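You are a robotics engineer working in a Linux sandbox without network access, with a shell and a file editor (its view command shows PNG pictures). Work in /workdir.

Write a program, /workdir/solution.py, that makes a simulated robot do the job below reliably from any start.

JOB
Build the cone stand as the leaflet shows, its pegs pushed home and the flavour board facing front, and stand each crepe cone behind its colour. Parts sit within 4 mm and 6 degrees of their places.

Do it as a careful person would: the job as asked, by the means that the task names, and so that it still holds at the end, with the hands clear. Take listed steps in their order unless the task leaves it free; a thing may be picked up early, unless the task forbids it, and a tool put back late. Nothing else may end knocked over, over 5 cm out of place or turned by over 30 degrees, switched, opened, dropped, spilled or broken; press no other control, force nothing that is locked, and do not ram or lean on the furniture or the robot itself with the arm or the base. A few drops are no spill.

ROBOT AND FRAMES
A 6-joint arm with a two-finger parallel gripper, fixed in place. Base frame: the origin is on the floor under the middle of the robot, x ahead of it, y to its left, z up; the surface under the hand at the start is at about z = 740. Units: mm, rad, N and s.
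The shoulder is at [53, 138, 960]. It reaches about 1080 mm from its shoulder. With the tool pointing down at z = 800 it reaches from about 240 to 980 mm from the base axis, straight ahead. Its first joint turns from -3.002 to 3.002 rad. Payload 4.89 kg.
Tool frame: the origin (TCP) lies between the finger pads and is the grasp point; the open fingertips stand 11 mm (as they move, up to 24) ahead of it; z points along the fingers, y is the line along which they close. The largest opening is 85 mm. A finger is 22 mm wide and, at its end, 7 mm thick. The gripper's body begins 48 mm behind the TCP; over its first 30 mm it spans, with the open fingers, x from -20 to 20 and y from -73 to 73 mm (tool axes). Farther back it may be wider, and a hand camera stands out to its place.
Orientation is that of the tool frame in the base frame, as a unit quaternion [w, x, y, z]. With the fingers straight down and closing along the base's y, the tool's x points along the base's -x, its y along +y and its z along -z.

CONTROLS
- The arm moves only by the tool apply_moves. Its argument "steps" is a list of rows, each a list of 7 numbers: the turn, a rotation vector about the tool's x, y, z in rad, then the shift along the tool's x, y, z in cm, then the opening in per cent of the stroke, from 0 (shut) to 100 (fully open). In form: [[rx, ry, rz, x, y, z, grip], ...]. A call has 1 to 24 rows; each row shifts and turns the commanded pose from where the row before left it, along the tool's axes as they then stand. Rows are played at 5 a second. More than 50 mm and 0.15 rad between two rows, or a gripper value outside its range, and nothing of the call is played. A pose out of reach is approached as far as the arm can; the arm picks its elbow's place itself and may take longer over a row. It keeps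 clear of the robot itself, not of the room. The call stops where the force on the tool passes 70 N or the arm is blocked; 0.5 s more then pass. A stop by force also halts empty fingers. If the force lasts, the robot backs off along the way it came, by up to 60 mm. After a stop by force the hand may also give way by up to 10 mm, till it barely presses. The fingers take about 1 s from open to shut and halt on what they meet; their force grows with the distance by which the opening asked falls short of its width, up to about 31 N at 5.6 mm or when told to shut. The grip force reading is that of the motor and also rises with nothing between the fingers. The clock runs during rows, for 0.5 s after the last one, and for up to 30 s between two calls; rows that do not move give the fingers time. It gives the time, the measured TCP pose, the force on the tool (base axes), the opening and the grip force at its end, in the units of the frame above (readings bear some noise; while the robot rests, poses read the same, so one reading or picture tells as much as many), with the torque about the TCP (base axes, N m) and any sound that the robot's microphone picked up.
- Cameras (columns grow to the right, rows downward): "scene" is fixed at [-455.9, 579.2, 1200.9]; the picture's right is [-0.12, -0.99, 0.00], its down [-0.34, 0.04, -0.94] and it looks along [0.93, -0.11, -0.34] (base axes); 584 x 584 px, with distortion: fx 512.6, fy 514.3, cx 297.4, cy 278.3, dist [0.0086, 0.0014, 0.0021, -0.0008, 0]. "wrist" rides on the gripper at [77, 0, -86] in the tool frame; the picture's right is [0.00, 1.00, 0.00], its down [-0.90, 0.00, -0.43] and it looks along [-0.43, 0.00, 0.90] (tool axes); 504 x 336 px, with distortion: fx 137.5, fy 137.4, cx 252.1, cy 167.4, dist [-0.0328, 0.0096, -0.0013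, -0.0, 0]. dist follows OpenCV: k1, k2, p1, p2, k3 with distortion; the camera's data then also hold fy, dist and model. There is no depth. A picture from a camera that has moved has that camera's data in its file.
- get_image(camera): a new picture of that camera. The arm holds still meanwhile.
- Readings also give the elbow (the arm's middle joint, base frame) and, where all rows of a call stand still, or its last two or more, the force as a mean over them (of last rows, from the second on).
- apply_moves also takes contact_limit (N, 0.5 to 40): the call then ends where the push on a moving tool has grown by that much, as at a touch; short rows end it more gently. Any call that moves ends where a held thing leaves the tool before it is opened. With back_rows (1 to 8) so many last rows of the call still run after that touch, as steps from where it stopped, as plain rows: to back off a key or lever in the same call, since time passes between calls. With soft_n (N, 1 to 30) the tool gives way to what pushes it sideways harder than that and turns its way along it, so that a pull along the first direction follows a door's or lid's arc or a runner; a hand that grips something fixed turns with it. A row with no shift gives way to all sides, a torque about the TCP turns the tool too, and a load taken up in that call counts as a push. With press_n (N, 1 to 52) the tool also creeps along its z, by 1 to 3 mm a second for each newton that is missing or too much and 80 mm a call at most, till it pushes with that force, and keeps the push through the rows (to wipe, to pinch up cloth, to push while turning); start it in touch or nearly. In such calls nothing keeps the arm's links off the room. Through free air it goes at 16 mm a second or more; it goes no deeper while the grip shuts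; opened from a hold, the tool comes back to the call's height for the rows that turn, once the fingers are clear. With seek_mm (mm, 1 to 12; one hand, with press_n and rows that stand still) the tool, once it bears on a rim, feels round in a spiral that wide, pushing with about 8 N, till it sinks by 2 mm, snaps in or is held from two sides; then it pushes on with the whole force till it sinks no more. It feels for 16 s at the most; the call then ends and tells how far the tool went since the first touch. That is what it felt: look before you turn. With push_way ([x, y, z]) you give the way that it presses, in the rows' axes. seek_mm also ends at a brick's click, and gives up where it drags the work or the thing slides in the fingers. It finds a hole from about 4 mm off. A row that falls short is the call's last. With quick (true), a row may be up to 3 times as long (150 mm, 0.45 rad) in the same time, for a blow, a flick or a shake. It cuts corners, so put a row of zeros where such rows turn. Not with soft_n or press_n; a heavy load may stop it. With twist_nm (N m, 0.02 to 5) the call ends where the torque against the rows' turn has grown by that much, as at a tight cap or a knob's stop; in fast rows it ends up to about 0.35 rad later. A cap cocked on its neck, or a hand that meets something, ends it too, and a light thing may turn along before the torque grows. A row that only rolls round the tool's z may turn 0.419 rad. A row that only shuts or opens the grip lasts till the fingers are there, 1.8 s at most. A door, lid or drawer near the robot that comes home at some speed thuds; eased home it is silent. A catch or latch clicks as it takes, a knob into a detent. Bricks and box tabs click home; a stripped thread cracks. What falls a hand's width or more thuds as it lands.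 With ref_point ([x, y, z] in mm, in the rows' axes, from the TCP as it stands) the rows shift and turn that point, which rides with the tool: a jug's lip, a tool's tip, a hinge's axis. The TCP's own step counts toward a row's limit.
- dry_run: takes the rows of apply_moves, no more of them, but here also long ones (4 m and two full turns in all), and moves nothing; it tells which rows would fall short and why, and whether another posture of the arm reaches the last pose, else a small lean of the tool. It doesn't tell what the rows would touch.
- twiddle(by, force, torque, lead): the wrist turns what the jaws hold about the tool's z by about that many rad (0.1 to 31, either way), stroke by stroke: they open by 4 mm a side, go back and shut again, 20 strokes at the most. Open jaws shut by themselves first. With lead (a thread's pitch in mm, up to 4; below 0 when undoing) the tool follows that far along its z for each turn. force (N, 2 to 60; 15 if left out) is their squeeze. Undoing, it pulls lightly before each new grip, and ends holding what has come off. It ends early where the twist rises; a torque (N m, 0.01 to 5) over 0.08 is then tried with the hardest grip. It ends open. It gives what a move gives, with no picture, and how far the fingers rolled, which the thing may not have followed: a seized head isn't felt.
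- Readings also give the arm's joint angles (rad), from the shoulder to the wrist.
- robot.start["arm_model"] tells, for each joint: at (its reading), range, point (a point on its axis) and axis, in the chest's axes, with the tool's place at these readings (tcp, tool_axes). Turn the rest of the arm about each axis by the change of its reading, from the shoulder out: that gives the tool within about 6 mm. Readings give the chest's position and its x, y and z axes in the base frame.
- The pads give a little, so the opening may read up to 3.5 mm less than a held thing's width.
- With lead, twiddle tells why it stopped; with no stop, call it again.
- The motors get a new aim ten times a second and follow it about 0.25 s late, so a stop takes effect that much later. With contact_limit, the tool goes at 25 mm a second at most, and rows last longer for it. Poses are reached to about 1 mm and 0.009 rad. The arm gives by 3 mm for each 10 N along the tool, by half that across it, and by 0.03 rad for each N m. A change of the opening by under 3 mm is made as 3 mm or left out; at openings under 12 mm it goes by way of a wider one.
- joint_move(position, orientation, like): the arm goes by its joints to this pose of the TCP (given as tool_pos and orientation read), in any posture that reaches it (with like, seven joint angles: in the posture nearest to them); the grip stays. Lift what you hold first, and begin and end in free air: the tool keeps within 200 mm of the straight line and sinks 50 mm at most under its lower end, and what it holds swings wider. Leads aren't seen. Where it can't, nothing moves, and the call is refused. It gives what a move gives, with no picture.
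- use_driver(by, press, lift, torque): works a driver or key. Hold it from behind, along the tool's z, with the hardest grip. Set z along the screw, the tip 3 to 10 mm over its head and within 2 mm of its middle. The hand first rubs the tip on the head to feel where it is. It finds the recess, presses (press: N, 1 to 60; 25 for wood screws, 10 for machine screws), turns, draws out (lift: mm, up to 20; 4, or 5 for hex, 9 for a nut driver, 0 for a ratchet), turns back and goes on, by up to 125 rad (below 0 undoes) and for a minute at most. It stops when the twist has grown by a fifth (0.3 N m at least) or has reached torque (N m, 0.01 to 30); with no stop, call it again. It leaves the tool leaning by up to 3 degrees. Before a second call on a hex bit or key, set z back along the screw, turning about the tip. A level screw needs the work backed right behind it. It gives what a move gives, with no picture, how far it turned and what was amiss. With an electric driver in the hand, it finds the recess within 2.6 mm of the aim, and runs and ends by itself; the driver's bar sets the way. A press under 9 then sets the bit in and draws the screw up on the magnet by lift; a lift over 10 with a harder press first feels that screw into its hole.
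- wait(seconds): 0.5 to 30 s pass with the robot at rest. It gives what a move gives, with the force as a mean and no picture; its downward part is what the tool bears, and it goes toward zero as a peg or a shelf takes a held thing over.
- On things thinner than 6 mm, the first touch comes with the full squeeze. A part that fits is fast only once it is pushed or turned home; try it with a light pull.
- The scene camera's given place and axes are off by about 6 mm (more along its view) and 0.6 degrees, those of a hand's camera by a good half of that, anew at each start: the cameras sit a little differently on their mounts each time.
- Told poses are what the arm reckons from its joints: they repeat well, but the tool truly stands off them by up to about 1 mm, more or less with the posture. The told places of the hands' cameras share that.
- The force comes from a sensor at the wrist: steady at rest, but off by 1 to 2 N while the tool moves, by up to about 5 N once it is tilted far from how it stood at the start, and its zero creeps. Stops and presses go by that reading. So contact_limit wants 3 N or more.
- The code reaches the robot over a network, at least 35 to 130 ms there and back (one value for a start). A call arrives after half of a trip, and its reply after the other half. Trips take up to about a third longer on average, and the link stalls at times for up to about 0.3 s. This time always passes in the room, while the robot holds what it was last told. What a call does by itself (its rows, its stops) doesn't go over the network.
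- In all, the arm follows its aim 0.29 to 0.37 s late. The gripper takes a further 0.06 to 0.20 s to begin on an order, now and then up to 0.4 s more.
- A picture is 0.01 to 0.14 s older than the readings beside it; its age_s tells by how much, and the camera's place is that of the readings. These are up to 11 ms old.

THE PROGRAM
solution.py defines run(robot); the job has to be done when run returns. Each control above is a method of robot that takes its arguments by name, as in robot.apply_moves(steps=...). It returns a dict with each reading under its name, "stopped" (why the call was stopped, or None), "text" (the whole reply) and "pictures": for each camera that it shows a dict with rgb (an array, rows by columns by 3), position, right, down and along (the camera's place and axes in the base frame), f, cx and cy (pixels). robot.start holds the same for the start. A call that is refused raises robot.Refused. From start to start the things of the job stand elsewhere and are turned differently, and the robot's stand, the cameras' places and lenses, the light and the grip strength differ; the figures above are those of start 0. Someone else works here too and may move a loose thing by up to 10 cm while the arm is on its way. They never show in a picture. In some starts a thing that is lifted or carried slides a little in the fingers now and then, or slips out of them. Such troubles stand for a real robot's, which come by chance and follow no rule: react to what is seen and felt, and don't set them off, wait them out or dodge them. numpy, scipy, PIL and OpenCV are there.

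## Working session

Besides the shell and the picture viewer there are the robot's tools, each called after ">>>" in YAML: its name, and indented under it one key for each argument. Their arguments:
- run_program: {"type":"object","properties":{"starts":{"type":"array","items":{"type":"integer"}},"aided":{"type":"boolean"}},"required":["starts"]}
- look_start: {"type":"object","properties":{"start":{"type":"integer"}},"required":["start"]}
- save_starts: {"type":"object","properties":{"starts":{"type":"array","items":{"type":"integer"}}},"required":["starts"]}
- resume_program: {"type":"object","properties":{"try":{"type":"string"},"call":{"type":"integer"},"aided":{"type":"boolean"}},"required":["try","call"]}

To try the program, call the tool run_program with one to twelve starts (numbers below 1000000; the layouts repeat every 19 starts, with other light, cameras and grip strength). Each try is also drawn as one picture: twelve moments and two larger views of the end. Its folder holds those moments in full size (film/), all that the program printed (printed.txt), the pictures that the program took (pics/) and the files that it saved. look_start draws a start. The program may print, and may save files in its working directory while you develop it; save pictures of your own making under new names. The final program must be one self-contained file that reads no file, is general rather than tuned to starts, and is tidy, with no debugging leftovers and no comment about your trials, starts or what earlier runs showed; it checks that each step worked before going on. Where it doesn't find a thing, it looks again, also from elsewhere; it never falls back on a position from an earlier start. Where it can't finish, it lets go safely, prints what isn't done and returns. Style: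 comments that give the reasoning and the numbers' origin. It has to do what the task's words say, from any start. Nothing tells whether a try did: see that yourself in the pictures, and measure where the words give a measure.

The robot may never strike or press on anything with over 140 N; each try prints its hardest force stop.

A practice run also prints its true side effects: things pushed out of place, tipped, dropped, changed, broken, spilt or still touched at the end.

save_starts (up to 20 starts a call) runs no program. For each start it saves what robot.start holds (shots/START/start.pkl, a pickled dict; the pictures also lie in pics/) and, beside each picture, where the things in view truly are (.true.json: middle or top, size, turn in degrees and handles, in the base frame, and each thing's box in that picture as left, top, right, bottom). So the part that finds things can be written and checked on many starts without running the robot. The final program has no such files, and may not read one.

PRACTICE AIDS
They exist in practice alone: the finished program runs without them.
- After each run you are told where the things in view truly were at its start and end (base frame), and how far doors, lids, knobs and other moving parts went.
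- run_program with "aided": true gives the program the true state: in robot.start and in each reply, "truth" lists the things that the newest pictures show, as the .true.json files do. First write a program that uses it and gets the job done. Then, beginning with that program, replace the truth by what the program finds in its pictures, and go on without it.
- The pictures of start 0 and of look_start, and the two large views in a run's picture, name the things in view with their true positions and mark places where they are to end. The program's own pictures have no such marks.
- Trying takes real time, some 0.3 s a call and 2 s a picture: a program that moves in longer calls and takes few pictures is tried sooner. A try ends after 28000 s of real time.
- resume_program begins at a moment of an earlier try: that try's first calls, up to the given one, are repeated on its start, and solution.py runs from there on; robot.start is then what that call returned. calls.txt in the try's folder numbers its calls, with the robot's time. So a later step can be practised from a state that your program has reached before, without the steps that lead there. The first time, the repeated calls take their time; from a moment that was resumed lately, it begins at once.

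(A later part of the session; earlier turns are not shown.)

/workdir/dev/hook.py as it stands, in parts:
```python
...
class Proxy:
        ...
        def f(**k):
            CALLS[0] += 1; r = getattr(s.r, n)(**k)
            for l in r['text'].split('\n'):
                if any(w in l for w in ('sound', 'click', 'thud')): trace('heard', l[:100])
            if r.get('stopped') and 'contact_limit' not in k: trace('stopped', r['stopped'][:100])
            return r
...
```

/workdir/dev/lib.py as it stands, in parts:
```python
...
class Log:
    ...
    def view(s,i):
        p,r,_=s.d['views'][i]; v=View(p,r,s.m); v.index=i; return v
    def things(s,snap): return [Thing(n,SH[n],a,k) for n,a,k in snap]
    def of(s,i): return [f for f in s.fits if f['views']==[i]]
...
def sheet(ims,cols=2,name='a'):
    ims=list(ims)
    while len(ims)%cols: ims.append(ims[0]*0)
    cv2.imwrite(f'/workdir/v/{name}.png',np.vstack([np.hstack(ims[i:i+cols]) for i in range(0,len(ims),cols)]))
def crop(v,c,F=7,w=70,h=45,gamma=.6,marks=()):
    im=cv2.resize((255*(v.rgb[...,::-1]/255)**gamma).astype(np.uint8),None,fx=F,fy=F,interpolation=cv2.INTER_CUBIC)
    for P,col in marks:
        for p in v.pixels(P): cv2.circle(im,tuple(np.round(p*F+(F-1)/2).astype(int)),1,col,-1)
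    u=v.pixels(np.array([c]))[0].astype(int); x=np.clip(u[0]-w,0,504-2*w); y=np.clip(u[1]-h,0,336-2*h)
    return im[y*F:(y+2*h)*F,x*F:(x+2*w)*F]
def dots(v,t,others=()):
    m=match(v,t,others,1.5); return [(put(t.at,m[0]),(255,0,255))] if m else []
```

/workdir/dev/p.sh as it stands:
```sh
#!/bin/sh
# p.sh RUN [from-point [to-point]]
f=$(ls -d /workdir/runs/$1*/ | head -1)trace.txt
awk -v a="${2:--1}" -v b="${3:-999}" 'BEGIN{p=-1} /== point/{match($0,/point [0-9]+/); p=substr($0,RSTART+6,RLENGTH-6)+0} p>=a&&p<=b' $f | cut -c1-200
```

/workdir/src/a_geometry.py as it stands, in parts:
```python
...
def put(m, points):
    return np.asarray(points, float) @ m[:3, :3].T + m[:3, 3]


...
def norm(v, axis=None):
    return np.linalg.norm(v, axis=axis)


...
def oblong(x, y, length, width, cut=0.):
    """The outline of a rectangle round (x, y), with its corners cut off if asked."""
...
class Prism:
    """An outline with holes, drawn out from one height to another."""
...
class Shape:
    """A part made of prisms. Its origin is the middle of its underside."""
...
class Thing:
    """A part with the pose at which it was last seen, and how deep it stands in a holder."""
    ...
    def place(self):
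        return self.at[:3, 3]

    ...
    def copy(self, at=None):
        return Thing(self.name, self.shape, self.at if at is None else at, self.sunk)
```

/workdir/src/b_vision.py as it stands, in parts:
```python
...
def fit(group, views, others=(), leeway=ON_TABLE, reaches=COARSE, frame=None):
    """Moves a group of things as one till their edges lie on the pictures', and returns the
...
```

```bash
cd /workdir; dev/p.sh 015_start8 0 3 | cut -c1-150 | grep -v "^stand"; python3 -c "
from PIL import Image
im=Image.open('runs/015_start6/film.png'); print(im.size)"; ls runs/015_start6/film
```

```text
== point 0 cheek call 25 t 38.50
plan cheek 0.000 0
#11 spot cheek 0.82 [-0.5 -0.2 0.0]
#12 spot cheek 0.92 [-0.068 -0.307 0.000]
gripped 26.10 30.80 [-0.4 -0.8 0.2]
lifted 26.10 [0.0 -0.4 -1.4]
#13 held 0.89 0 [-1.1 -0.0 0.6] [0.008 -0.002 0.006] [-1.0 -0.0 1.0]
#14 held 0.78 0 [-0.375 -0.134 0.120] [0.000 0.001 0.001] [-1.4 -0.2 1.1]
#15 held 0.84 0 [-0.150 -0.088 0.437] [-0.001 0.002 0.000] [-1.6 -0.3 1.6]
centred [0.7 0.5 -0.1] [-0.000 0.003 0.001]
poke True -11.30 [-0.1 -0.4 -0.8] [0.040 0.010 0.000]
wall [-0.0 -1.7 17.5] [-2.0 -2.5 0.2] [-0.190 0.100 -0.010]
poke True -2.30 [-2.3 -3.2 -0.7] [-0.060 0.250 0.000]
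poke False -10.50 [-1.3 -1.2 -0.3] [0.150 -0.280 0.020]
after [-1.5 0.9 -0.3] [-1.3 -1.2 -0.3] [-0.100 0.070 0.010]
#16 stand 0.93 [0.7 0.1 -0.1] 0.001
sits 0.89 [0.1 -0.1 -0.5] [0.001 0.002 -0.003]
== point 1 cheek call 55 t 109.70
plan cheek 0.000 0
#17 spot cheek 0.88 [-0.7 -0.5 0.0]
#18 spot cheek 0.76 [-0.106 0.097 0.000]
gripped 26.10 30.40 [-0.3 -0.6 0.4]
lifted 26.10 [0.0 -0.4 -1.7]
#19 held 0.79 0 [-1.9 -0.2 0.4] [0.005 0.006 0.005] [-1.3 -0.2 0.6]
#20 held 0.85 0 [-0.121 0.023 0.283] [0.001 -0.002 0.002] [-1.5 -0.2 0.9]
#21 held 0.80 0 [0.041 -0.162 -0.053] [-0.002 -0.000 -0.000] [-1.4 -0.3 0.8]
centred [-0.6 -0.5 -0.2] [0.004 0.003 0.002]
poke True -11.10 [0.6 -0.4 -1.0] [0.000 0.030 0.010]
wall [-0.1 -1.0 17.3] [-1.9 -2.4 0.2] [-0.160 0.050 0.010]
poke True -2.50 [-2.0 -2.1 -0.3] [-0.030 0.280 0.000]
poke False -10.20 [-1.5 -0.9 -0.5] [0.180 -0.170 0.020]
after [-0.7 0.4 -0.1] [-1.5 -0.9 -0.5] [-0.010 0.160 0.030]
#22 stand 0.90 [0.382 0.038 -0.216] -0.003
sits 0.85 [-0.1 0.0 -0.8] [-0.000 0.008 -0.001]
== point 2 shelf call 84 t 150.20
plan shelf 0.000 0.000
#23 spot shelf 0.88 [0.8 -0.1 0.0]
#24 spot shelf 0.90 [-0.258 0.008 0.000]
gripped 56.20 31.40 [0.1 -1.0 0.3]
lifted 56.20 [0.1 -0.2 -1.9]
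#25 held 0.87 0 [0.240 -0.224 0.163] [0.000 0.002 0.003] [0.121 -0.225 0.348]
#26 held 0.85 0 [-0.020 0.065 -0.037] [-0.000 -0.001 -0.001] [0.100 -0.160 0.311]
#27 held 0.86 0 [0.013 -0.039 -0.005] [0.000 -0.000 0.000] [0.113 -0.198 0.306]
centred [0.003 0.035 0.116] [-0.001 0.000 0.001]
poke True -8.20 [0.0 -0.4 -1.6] [0.000 0.040 0.000]
poke True 0.20 [-0.1 -0.3 -1.2] [-0.020 0.000 -0.010]
poke True -6.80 [0.0 -0.5 -1.2] [0.030 0.000 0.010]
poke False -23.50 [0.400 0.000 0.100] [0.000 0.100 0.020]
after [-0.0 -0.4 -0.7] [0.400 0.000 0.100] [0.080 0.100 0.040]
#28 stand 0.83 [-0.6 0.3 -0.7] -0.003
sits 0.90 [-0.180 0.178 0.244] [-0.010 0.000 -0.002]
== point 3 shelf call 112 t 195.80
plan shelf 0.000 0.000
#29 spot shelf 0.90 [0.5 0.0 0.0]
#30 spot shelf 0.90 [0.002 -0.152 0.000]
gripped 56.20 30.40 [-0.200 -0.200 0.000]
lifted 56.20 [-0.4 -0.3 -1.3]
#31 held 0.88 0 [-0.453 -0.214 0.329] [0.000 -0.001 0.003] [-0.7 -0.2 0.1]
#32 held 0.86 0 [0.036 0.014 -0.148] [0.000 -0.000 -0.001] [-0.6 -0.2 -0.0]
#33 held 0.86 0 [-0.032 -0.009 0.122] [0.000 0.001 0.000] [-0.6 -0.2 0.1]
centred [0.4 -0.6 0.3] [-0.001 0.005 -0.004]
poke True -7.90 [0.3 -0.6 -1.0] [0.050 -0.020 0.030]
poke True -0.20 [0.3 -0.4 -1.3] [-0.010 -0.030 -0.010]
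poke True -5.50 [0.3 0.0 -1.0] [-0.030 0.030 0.010]
poke False -23.10 [-0.400 -0.100 -0.100] [-0.020 -0.070 0.010]
after [0.6 0.0 0.5] [-0.400 -0.100 -0.100] [0.010 -0.020 0.030]
#34 stand 0.85 [0.1 0.9 0.6] 0.001
sits 0.88 [0.076 0.144 -0.081] [-0.002 0.003 -0.000]
(1280, 1000)
00_0s.png
01_36s.png
02_85s.png
03_122s.png
04_170s.png
05_213s.png
06_302s.png
07_378s.png
08_516s.png
09_710s.png
10_789s.png
11_897s.png
```

View /workdir/runs/015_start6/film.png

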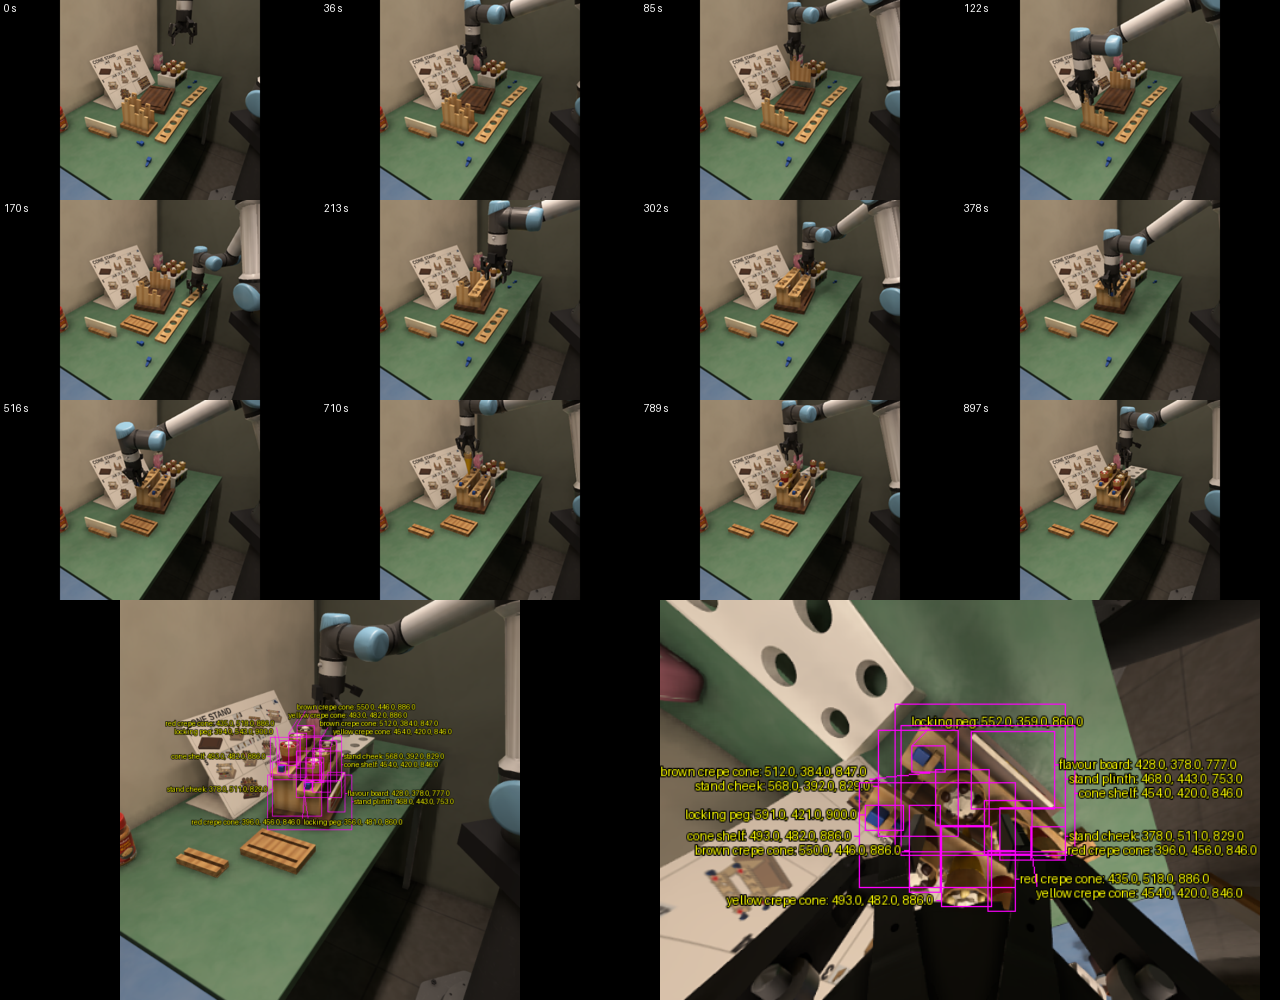

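```bash
cd /workdir; dev/p.sh 015_start8 4 4 | cut -c1-150 | head -32; echo; dev/p.sh 015_start6 4 9 | cut -c1-130 | grep -v -e "^stand" -e "^pinch " -e spot -e lifted -e "^gripp"
```

```text
== point 4 peg call 144 t 249.60
plan peg 8.41 0
#35 spot peg 0.92 [0.9 0.1 0.0]
#36 spot peg 0.83 [0.5 -0.8 0.0]
gripped 16.00 31.00 [-0.100 0.000 -0.100]
lifted 16.00 [0.100 0.200 -0.300]
#37 held 0.77 0 [-0.7 -0.2 0.5] [0.000 -0.025 -0.000] [-0.487 -0.185 0.333]
#38 held 0.82 0 [0.4 0.3 -0.9] [-0.000 -0.019 0.000] [-0.1 0.1 -0.6]
stand 0.82 [0.3 0.2 1.3] -0.000
#39 held 0.82 2 [0.8 -0.0 -1.7] [0.000 -0.069 -0.000] [0.8 0.0 -2.3]
stand 0.81 [0.159 -0.253 -0.197] 0.002
#40 held 0.78 0 [-0.167 -0.040 0.099] [-0.000 -0.008 0.000] [0.6 -0.0 -2.2]
stand 0.79 [0.011 -0.046 -0.151] 0.000
poke False -11.70 [-0.300 0.200 0.100] [0.020 -0.030 0.040]
height 1.02
poke False 0.60 [0.6 -0.8 0.2] [-0.010 -0.100 -0.030]
pushed [17.2 0.5 1.3] 17.23
TROUBLE the peg did not enter its hole
#41 held 0.81 7 [-2.7 -0.1 6.8] [-0.000 0.044 0.000] [-2.2 -0.1 4.6]
stand 0.84 [0.3 -0.2 -1.2] -0.006
#42 held 0.85 4 [-2.0 -0.1 3.9] [0.000 0.059 -0.000] [-3.9 -0.2 8.7]
stand 0.82 [0.161 -0.117 0.061] 0.001
#43 held 0.83 2 [0.8 0.1 -1.1] [-0.000 -0.042 0.000] [-3.5 -0.2 7.4]
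stand 0.85 [-0.014 -0.131 0.129] -0.001
#44 held 0.85 1 [-0.9 -0.1 1.4] [0.000 0.052 -0.000] [-4.1 -0.2 9.0]
stand 0.85 [-0.131 -0.017 -0.065] 0.000
#45 held 0.87 0 [0.199 0.065 -0.384] [-0.000 0.003 0.000] [-3.9 -0.2 8.6]
stand 0.84 [0.315 -0.163 -0.058] 0.000
poke True -16.50 [-0.3 -0.4 0.6] [0.020 -0.040 0.020]
TROUBLE the peg did not meet the shelf
#46 held 0.83 0 [0.038 -0.114 -0.059] [-0.000 -0.007 0.000] [-3.9 -0.3 8.5]
stand 0.48 [-1.0 10.3 2.1] 0.007

== point 4 peg call 144 t 258.00
plan peg 13.01 0
#38 held 0.54 3 [1.2 -0.0 3.4] [-0.0 0.8 -0.0] [0.7 -0.0 3.5]
#39 held 0.73 4 [-0.3 0.2 -2.8] [-0.0 -0.8 -0.0] [-2.2 0.2 0.2]
#40 held 0.60 6 [2.9 -0.5 -3.5] [0.000 0.062 0.000] [0.7 -0.3 -3.1]
#41 held 0.61 2 [0.4 -0.0 -1.0] [-0.000 -0.061 0.000] [1.3 -0.3 -4.1]
poke False -8.70 [0.100 0.000 0.400] [-0.060 -0.020 -0.010]
height 4.61
poke False 0.20 [1.2 1.7 0.2] [-0.010 -0.030 -0.070]
pushed [13.7 0.4 5.1] 13.71
#42 stand 0.81 [-0.9 0.9 -0.3] -0.000
pinched 26.00 36.60 [2.1 -1.4 0.4]
#43 stand 0.76 [-0.194 0.104 0.153] 0.001
sits 0.44 [0.5 -0.8 -0.2] [0.001 0.003 0.001]
== point 5 peg call 190 t 343.30
plan peg 8.41 0
#46 held 0.53 0 [1.9 -0.5 -2.2] [0.000 -0.006 -0.000] [2.0 -0.5 -1.9]
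#47 held 0.67 0 [1.2 0.3 -1.7] [0.000 -0.020 0.000] [3.3 -0.2 -3.5]
#48 held 0.74 0 [0.358 -0.021 -0.196] [-0.000 -0.011 -0.000] [3.7 -0.2 -3.7]
poke False -7.60 [-0.3 -0.1 1.4] [0.030 0.010 0.030]
height 5.44
poke True 0.50 [-2.3 -1.9 0.3] [0.020 0.070 -0.060]
pushed [1.1 -0.1 5.6] -1.09
#49 stand 0.81 [-0.4 -1.4 0.6] -0.004
pinched 25.50 37.30 [-0.6 0.0 0.4]
#50 stand 0.79 [0.364 0.117 -0.268] 0.000
sits 0.73 [-0.8 1.2 0.0] [0.005 0.007 0.001]
== point 6 peg call 229 t 411.30
plan peg 8.41 0
#53 held 0.64 0 [-0.2 0.3 -1.2] [-0.000 0.013 0.000] [-0.4 0.3 -0.8]
#54 held 0.58 0 [-0.3 0.5 1.3] [-0.000 0.066 0.000] [-0.7 0.8 0.6]
#55 held 0.55 0 [0.022 -0.355 -0.082] [0.000 0.011 -0.000] [-0.7 0.4 0.5]
poke False -10.60 [-0.7 -0.2 1.3] [0.000 0.010 0.000]
height 2.55
poke True -0.40 [-0.200 -0.300 0.500] [0.010 0.090 0.010]
pushed [-2.7 0.3 2.5] -2.65
#56 stand 0.77 [-0.4 -0.3 -0.9] -0.000
pinched 26.00 36.80 [1.4 -0.3 3.2]
#57 stand 0.79 [-0.031 -0.431 -0.081] -0.001
sits 0.65 [1.0 0.1 0.3] [-0.001 0.003 0.006]
== point 7 peg call 267 t 476.80
plan peg 8.41 0
#60 held 0.67 1 [0.9 0.0 -1.9] [0.000 -0.351 0.000] [0.2 0.0 -1.5]
#61 held 0.55 0 [-0.3 0.0 0.6] [-0.000 0.005 0.000] [-0.2 0.0 -0.9]
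#62 held 0.61 2 [1.8 0.1 -4.0] [-0.000 -0.018 -0.000] [1.6 0.1 -4.9]
#63 held 0.67 0 [0.7 0.0 -1.8] [0.000 0.002 -0.000] [2.3 0.1 -6.7]
#64 held 0.66 6 [-2.8 -0.1 5.7] [0.000 0.016 -0.000] [-0.6 0.0 -1.0]
#65 held 0.63 2 [2.1 0.1 -4.2] [-0.000 -0.018 0.000] [1.5 0.1 -5.2]
TROUBLE the peg could not be lined up
#66 held 0.60 6 [-2.1 -0.1 4.9] [0.000 0.017 -0.000] [-0.6 0.0 -0.4]
#67 held 0.55 0 [1.2 0.0 -2.9] [-0.000 0.014 0.000] [0.6 0.1 -3.3]
#68 held 0.59 0 [-0.317 -0.012 0.356] [-0.000 0.003 -0.000] [0.2 0.0 -2.9]
poke False -9.80 [-1.5 0.0 1.6] [0.000 0.020 0.010]
height 1.78
poke False 0.100 [-1.6 0.4 1.2] [-0.030 0.010 0.010]
pushed [-16.7 -0.5 2.4] 16.65
#69 stand 0.78 [-0.8 0.3 0.6] 0.000
pinched 25.50 37.00 [-1.0 -0.2 0.1]
#70 stand 0.76 [0.216 -0.188 -0.248] 0.002
sits 0.63 [-1.3 0.8 -0.1] [0.002 0.003 0.004]
== point 8 board call 318 t 554.90
patches [0.8 0.5 0.4] [-0.1 -0.9 -0.2]
order (red yellow brown)
plan board 49.07 0.000
#77 held 0.96 1 [-2.0 1.2 3.6] [-0.000 0.029 0.001] [-1.8 1.2 3.1]
#78 held 0.98 4 [-0.7 -0.2 3.3] [0.000 0.024 0.000] [-2.4 1.1 6.4]
#79 held 0.98 0 [0.7 -0.0 0.0] [-0.000 -0.014 -0.000] [-1.8 1.0 6.4]
poke False -14.70 [-0.1 -0.9 0.6] [0.070 0.040 0.030]
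felt -3.66
centred [0.1 -0.2 -0.5] [0.004 -0.000 -0.001]
poke True -8.60 [0.200 -0.100 0.400] [0.140 -0.020 -0.060]
wall [0.5 -0.9 20.7] [3.4 -0.7 0.4] [0.150 -0.200 -0.090]
poke True -4.40 [6.1 -3.4 0.9] [-0.210 -0.140 -0.010]
in [0.3 0.5 13.9] [6.1 -3.4 0.9] [-0.060 -0.340 -0.100]
#80 stand 0.84 [-0.1 -1.2 -0.1] -0.000
board top -60 -0.54 [-1.3 -0.8 5.3]
board top 60 -0.54 [-1.1 -0.8 4.8]
#81 stand 0.85 [-0.379 -0.012 0.098] -0.000
sits 0.93 [1.6 1.3 -2.6] [0.008 -0.015 -0.010]
== point 9 cone call 378 t 655.90
fruit [0.5 -0.3] [0.6 -0.8] [0.6 -0.8] [0.453 -0.286] [1.5 -0.9] [1.4 -0.7]
cone [734.6 174.5 745.1] yellow
cone [684.5 333.6 745.1] brown
cone [630.9 279.6 745.1] brown
cone [682.6 226.9 745.1] yellow
cone [788.6 227.9 745.1] red
cone [736.5 280.1 745.1] red
plan cone 0.000 0.000
#88 held 0.88 0 [-0.307 0.375 -0.040] [0.004 0.028 -0.000] [-0.2 0.4 0.8]
#89 held 0.89 0 [-0.084 0.110 0.039] [0.002 -0.001 -0.004] [-0.3 0.5 0.8]
#90 held 0.91 0 [0.095 0.005 -0.161] [0.001 0.003 -0.002] [-0.2 0.5 0.6]
#91 held 0.86 0 [-0.070 -0.005 -0.108] [-0.004 0.001 0.001] [-0.3 0.5 0.5]
poke False -23.90 [-0.500 -0.500 0.000] [-0.040 0.000 0.020]
after [-0.2 0.3 1.5] [-0.500 -0.500 0.000] [0.120 -0.020 0.050]
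#92 stand 0.76 [-0.292 0.496 0.038] 0.001
sits 0.90 [-0.3 1.4 0.8] [0.008 0.017 0.001]
```

```bash
cd /workdir; python3 - <<'E'
exec(open('/workdir/dev/lib.py').read())
L=Log('015_start6')
for t in L.d['views'][-1][2]: print(t)
E
dev/p.sh 015_start6 10 20 | grep -e poke -e after -e sits -e plan| cut -c1-100 | paste - - - - | cut -c1-250
```

```text
{'name': 'stand plinth', 'centre': [468.0, 443.0, 753.0], 'size': [280.0, 180.0, 26.0], 'yaw': -32.0, 'tilt': 0, 'foot_top_z': [740.0, 766.0]}
{'name': 'stand cheek', 'centre': [378.0, 511.0, 829.0], 'size': [9.0, 140.0, 162.0], 'yaw': -32.0, 'tilt': 0, 'foot_top_z': [748.0, 910.0]}
{'name': 'stand cheek', 'centre': [568.0, 392.0, 829.0], 'size': [9.0, 140.0, 162.0], 'yaw': -32.0, 'tilt': 0, 'foot_top_z': [748.0, 910.0]}
{'name': 'cone shelf', 'centre': [493.0, 482.0, 886.0], 'size': [290.0, 56.0, 12.0], 'yaw': 148.0, 'tilt': 0, 'foot_top_z': [880.0, 892.0]}
{'name': 'locking peg', 'centre': [394.0, 543.0, 900.0], 'size': [37.0, 16.0, 17.0], 'yaw': 148.0, 'tilt': 0, 'foot_top_z': [892.0, 909.0]}
{'name': 'locking peg', 'centre': [552.0, 359.0, 860.0], 'size': [37.0, 16.0, 17.0], 'yaw': -31.0, 'tilt': 0, 'foot_top_z': [852.0, 869.0]}
{'name': 'red crepe cone', 'centre': [435.0, 518.0, 886.0], 'size': [51.0, 51.0, 139.0], 'yaw': -82.0, 'tilt': 0, 'foot_top_z': [817.0, 956.0]}
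{'name': 'yellow crepe cone', 'centre': [454.0, 420.0, 846.0], 'size': [51.0, 51.0, 139.0], 'yaw': -9.0, 'tilt': 0, 'foot_top_z': [777.0, 916.0]}
{'name': 'brown crepe cone', 'centre': [512.0, 384.0, 847.0], 'size': [51.0, 51.0, 139.0], 'yaw': 53.0, 'tilt': 1, 'foot_top_z': [777.0, 917.0]}
{'name': 'cone shelf', 'centre': [454.0, 420.0, 846.0], 'size': [290.0, 56.0, 12.0], 'yaw': 148.0, 'tilt': 0, 'foot_top_z': [840.0, 852.0]}
{'name': 'locking peg', 'centre': [356.0, 481.0, 860.0], 'size': [37.0, 16.0, 17.0], 'yaw': 147.0, 'tilt': 0, 'foot_top_z': [852.0, 869.0]}
{'name': 'locking peg', 'centre': [591.0, 421.0, 900.0], 'size': [37.0, 16.0, 17.0], 'yaw': -32.0, 'tilt': 0, 'foot_top_z': [892.0, 909.0]}
{'name': 'red crepe cone', 'centre': [396.0, 456.0, 846.0], 'size': [51.0, 51.0, 139.0], 'yaw': -28.0, 'tilt': 0, 'foot_top_z': [777.0, 916.0]}
{'name': 'yellow crepe cone', 'centre': [493.0, 482.0, 886.0], 'size': [51.0, 51.0, 139.0], 'yaw': -77.0, 'tilt': 0, 'foot_top_z': [817.0, 956.0]}
{'name': 'brown crepe cone', 'centre': [550.0, 446.0, 886.0], 'size': [51.0, 51.0, 139.0], 'yaw': -77.0, 'tilt': 0, 'foot_top_z': [816.0, 955.0]}
{'name': 'flavour board', 'centre': [428.0, 378.0, 777.0], 'size': [180.0, 8.0, 58.0], 'yaw': -32.0, 'tilt': 0, 'foot_top_z': [748.0, 806.0]}
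plan cone 0.000 0.000	poke True -24.50 [-0.3 -0.1 2.1] [0.010 -0.010 -0.010]	after [0.2 -0.1 1.0] [-0.3 -0.1 2.1] [0.150 -0.040 0.050]	sits 0.95 [-0.8 0.1 1.8] [0.017 0.011 0.002]
plan cone 0.000 0.000	poke False -22.50 [-0.4 0.0 -1.2] [0.010 -0.040 0.010]	after [-2.1 1.0 4.0] [-0.4 0.0 -1.2] [0.170 -0.060 0.030]	sits 0.96 [-0.1 -1.5 -0.9] [-0.024 0.019 0.001]
plan cone 0.000 0.000	poke True -22.80 [-0.4 -0.7 1.9] [-0.040 0.010 0.000]	after [0.2 0.6 1.3] [-0.4 -0.7 1.9] [0.070 -0.020 0.040]	sits 0.89 [0.7 0.5 -0.3] [0.002 -0.007 -0.000]
plan cone 0.000 0.000	poke False -22.50 [-0.3 -0.5 -0.8] [-0.020 -0.010 0.020]	after [0.7 -0.1 2.7] [-0.3 -0.5 -0.8] [0.110 0.020 0.050]	sits 0.90 [0.6 0.1 0.7] [0.008 0.008 0.002]
plan cone 0.000 0.000	poke False -22.00 [-0.3 -0.9 -0.1] [0.050 -0.010 0.010]	after [0.3 -0.4 4.2] [-0.3 -0.9 -0.1] [0.170 0.010 0.040]	sits 0.90 [0.3 -0.4 3.3] [-0.003 0.005 -0.001]
```

```bash
cd /workdir; python3 - <<'E'
exec(open('/workdir/dev/lib.py').read())
L=Log('015_start8')
ims=[]
for i in (38,40,41,42,45,46):
    v=L.view(i); ims.append(crop(v,put(v.tool,(0,0,20)),F=4,w=55,h=42))
    print(i,[(t['name'][-5:],t['centre'],t['tilt']) for t in L.d['views'][i][2] if t['name'][-3:] in('eek','elf') or t['centre'][2]>800 and 'peg' in t['name']])
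sheet(ims,3)
E
grep -n -A12 "^15[5-9]\|^16[0-5]" runs/015_start8/calls.txt | sed -n 1,18p | cut -c1-170
```

```text
38 [('cheek', [435.0, 510.0, 829.0], 0), ('cheek', [575.0, 335.0, 829.0], 0), ('shelf', [476.0, 400.0, 846.0], 0), ('g peg', [564.0, 292.0, 914.0], 2), ('shelf', [534.0, 447.0, 886.0], 0)]
40 [('cheek', [435.0, 510.0, 829.0], 0), ('cheek', [575.0, 335.0, 829.0], 0), ('shelf', [476.0, 400.0, 846.0], 0), ('g peg', [564.0, 291.0, 873.0], 6), ('shelf', [534.0, 447.0, 886.0], 0)]
41 [('cheek', [435.0, 510.0, 829.0], 0), ('cheek', [574.0, 335.0, 829.0], 0), ('shelf', [476.0, 399.0, 846.0], 0), ('g peg', [564.0, 291.0, 912.0], 5), ('shelf', [534.0, 445.0, 886.0], 0)]
42 [('cheek', [435.0, 510.0, 829.0], 0), ('cheek', [574.0, 335.0, 829.0], 0), ('shelf', [476.0, 399.0, 846.0], 0), ('g peg', [562.0, 292.0, 877.0], 2), ('shelf', [534.0, 445.0, 886.0], 0)]
45 [('cheek', [435.0, 510.0, 829.0], 0), ('cheek', [574.0, 335.0, 829.0], 0), ('shelf', [476.0, 399.0, 846.0], 0), ('g peg', [561.0, 293.0, 881.0], 2), ('shelf', [534.0, 445.0, 886.0], 0)]
46 [('cheek', [435.0, 510.0, 829.0], 1), ('cheek', [578.0, 339.0, 837.0], 8), ('shelf', [479.0, 403.0, 855.0], 7), ('g peg', [562.0, 293.0, 920.0], 2), ('shelf', [538.0, 451.0, 889.0], 5)]
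155:155 263.7 s get_image
156:156 265.7 s apply_moves
157:157 268.2 s apply_moves
158:158 269.5 s apply_moves
159:159 269.5 s get_image
160:160 271.5 s apply_moves
161:161 271.6 s get_image
162:162 273.6 s apply_moves
163:163 273.6 s get_image
164:164 276.6 s apply_moves
165:165 278.1 s apply_moves
166-166 279.6 s apply_moves
167-167 281.0 s apply_moves
168-168 282.5 s apply_moves
169-169 283.9 s apply_moves
170-170 286.1 s apply_moves
171-171 287.5 s apply_moves
172-172 289.0 s apply_moves
```

View /workdir/v/a.png

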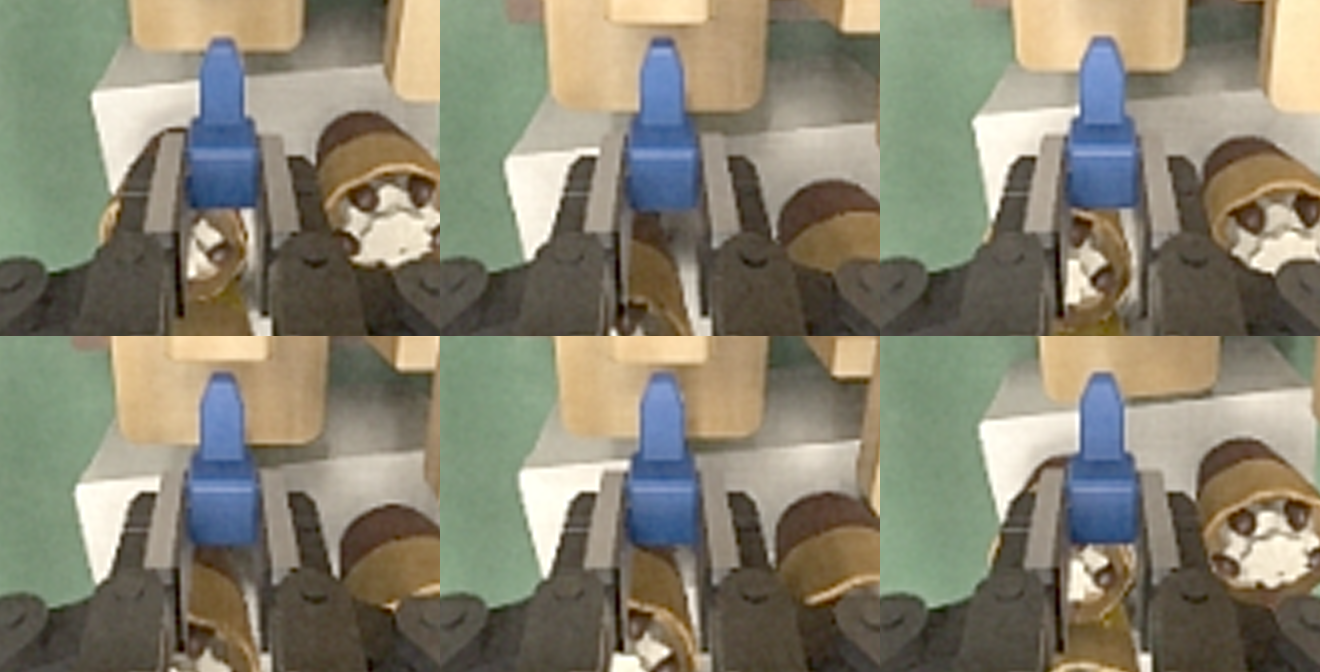

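```bash
cd /workdir; python3 - <<'E'
exec(open('/workdir/dev/lib.py').read())
L=Log('015_start6')
ims=[]
for i in (37,38,45,46,55,43):
    v=L.view(i); fs=[f for f in L.of(i) if f['end'][0][0]=='peg']; f=fs[0]; t=L.things(f['end'])[0]
    print(i,f['q'])
    ims.append(crop(v,t.middle,F=8,w=25,h=25,marks=dots(v,t,L.things(f['others']))))
sheet(ims,3)
E
```

```text
37 0.5670103092783505
38 0.3076923076923077
45 0.7448979591836735
46 0.5333333333333333
55 0.5528455284552846
43 0.43820224719101125
```

View /workdir/v/a.png

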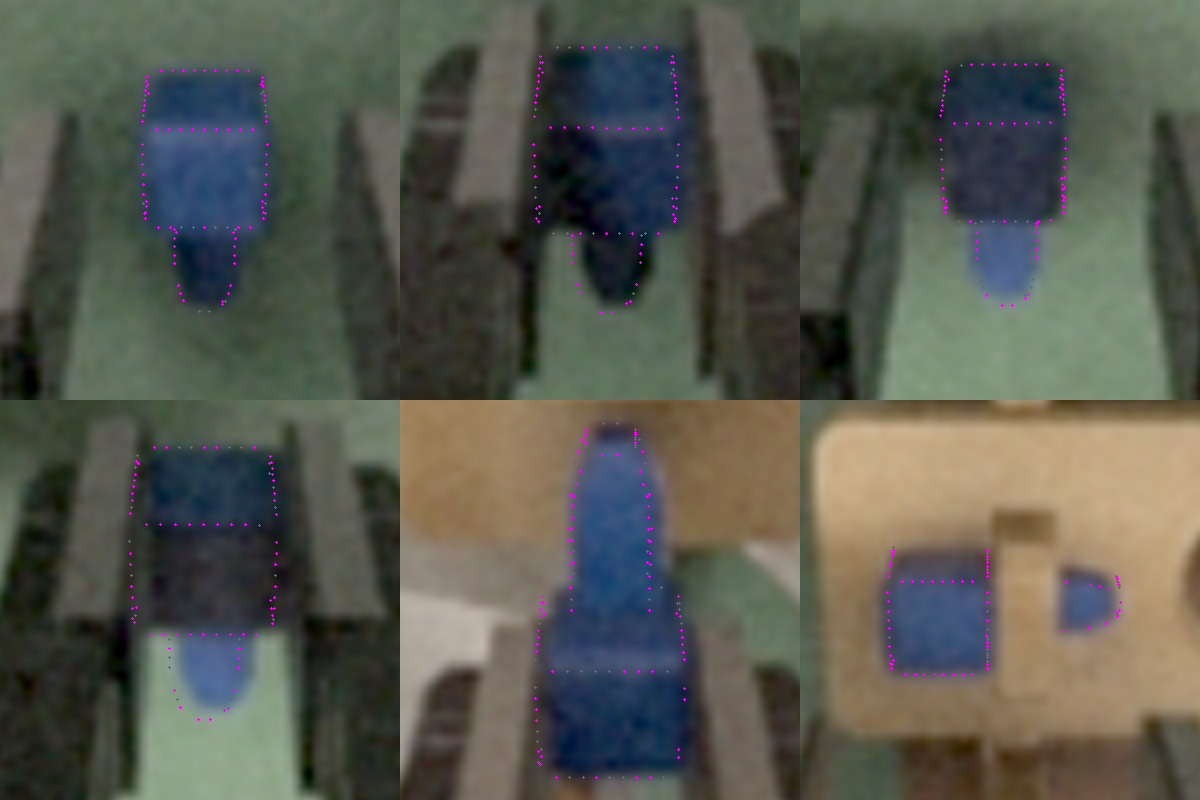

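```bash
cd /workdir; cat > dev/m5.py <<'E'
exec(open('/workdir/dev/lib.py').read())
D=[]
for run in ('015_start6','014_start6','014_start8','013_start1','013_start5'):
    L=Log(run); seen=set()
    for f in L.fits:
        if f['end'][0][0]=='peg' and len(f['views'])==1 and f['views'][0] not in seen:
            i=f['views'][0]; seen.add(i); v=L.view(i); t=L.things(f['start'])[0]
            if f['frame'] is not None:
                if D and D[-1][3]=='held': continue
                if not D: continue
                D.append((v,t,[], 'held'))
            elif f['q']>.4: D.append((v,L.things(f['end'])[0],[o for o in L.things(f['others']) if norm(o.middle-t.middle)<200],'sits' if t.place[2]>800 else 'spot'))
print(len(D))
def mk(p):
    x0,x1,w,h,sw,sh,xt,xe,tw=p
    return Shape(Prism([oblong((x0+x1)/2,0,x1-x0,w)],0,h),Prism([[(x0,-sw),(x0,sw),(xt,sw),(xe,tw),(xe,-tw),(xt,-sw)]],0,sh),step=1.5)
def ev(p):
    s=mk(p); o=[]
    for v,t,others,k in D:
        t=Thing('peg',s,t.at); o.append((k,fit([t],[v],others,(3,3,0,0,0,.05),(2,1.5))))
    return np.array([np.mean([q for kk,q in o if kk==k]) for k in('spot','held','sits')])
p=np.array([3.1,18.1,15.8,16,4.3,7.6,-11.2,-18,2.6]); b=ev(p); print(b)
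q=np.array([2.5,18.5,16,17,5,8,-11.2,-18.5,2.6]); print(ev(q))
for st in (.6,.6,.3):
    for i in range(9):
        for d in (st,-st):
            while 1:
                q=p.copy(); q[i]+=d*(3 if i==6 else 1); e=ev(q)
                if e.sum()>b.sum()+.002: p,b=q,e
                else: break
    print(p,b,flush=True)
E
timeout 560 python3 dev/m5.py
```

```text
48
[0.84 0.62 0.72]
[0.87 0.61 0.73]
[  3.7  18.7  15.8  16.    4.9   7.  -13.  -18.    2.6] [0.88 0.69 0.76]
[  1.9  18.1  14.6  16.    4.9   7.  -14.8 -18.    2.6] [0.88 0.77 0.91]
[  1.9  18.1  14.9  15.7   4.9   7.  -13.9 -18.    2.6] [0.89 0.78 0.92]
```

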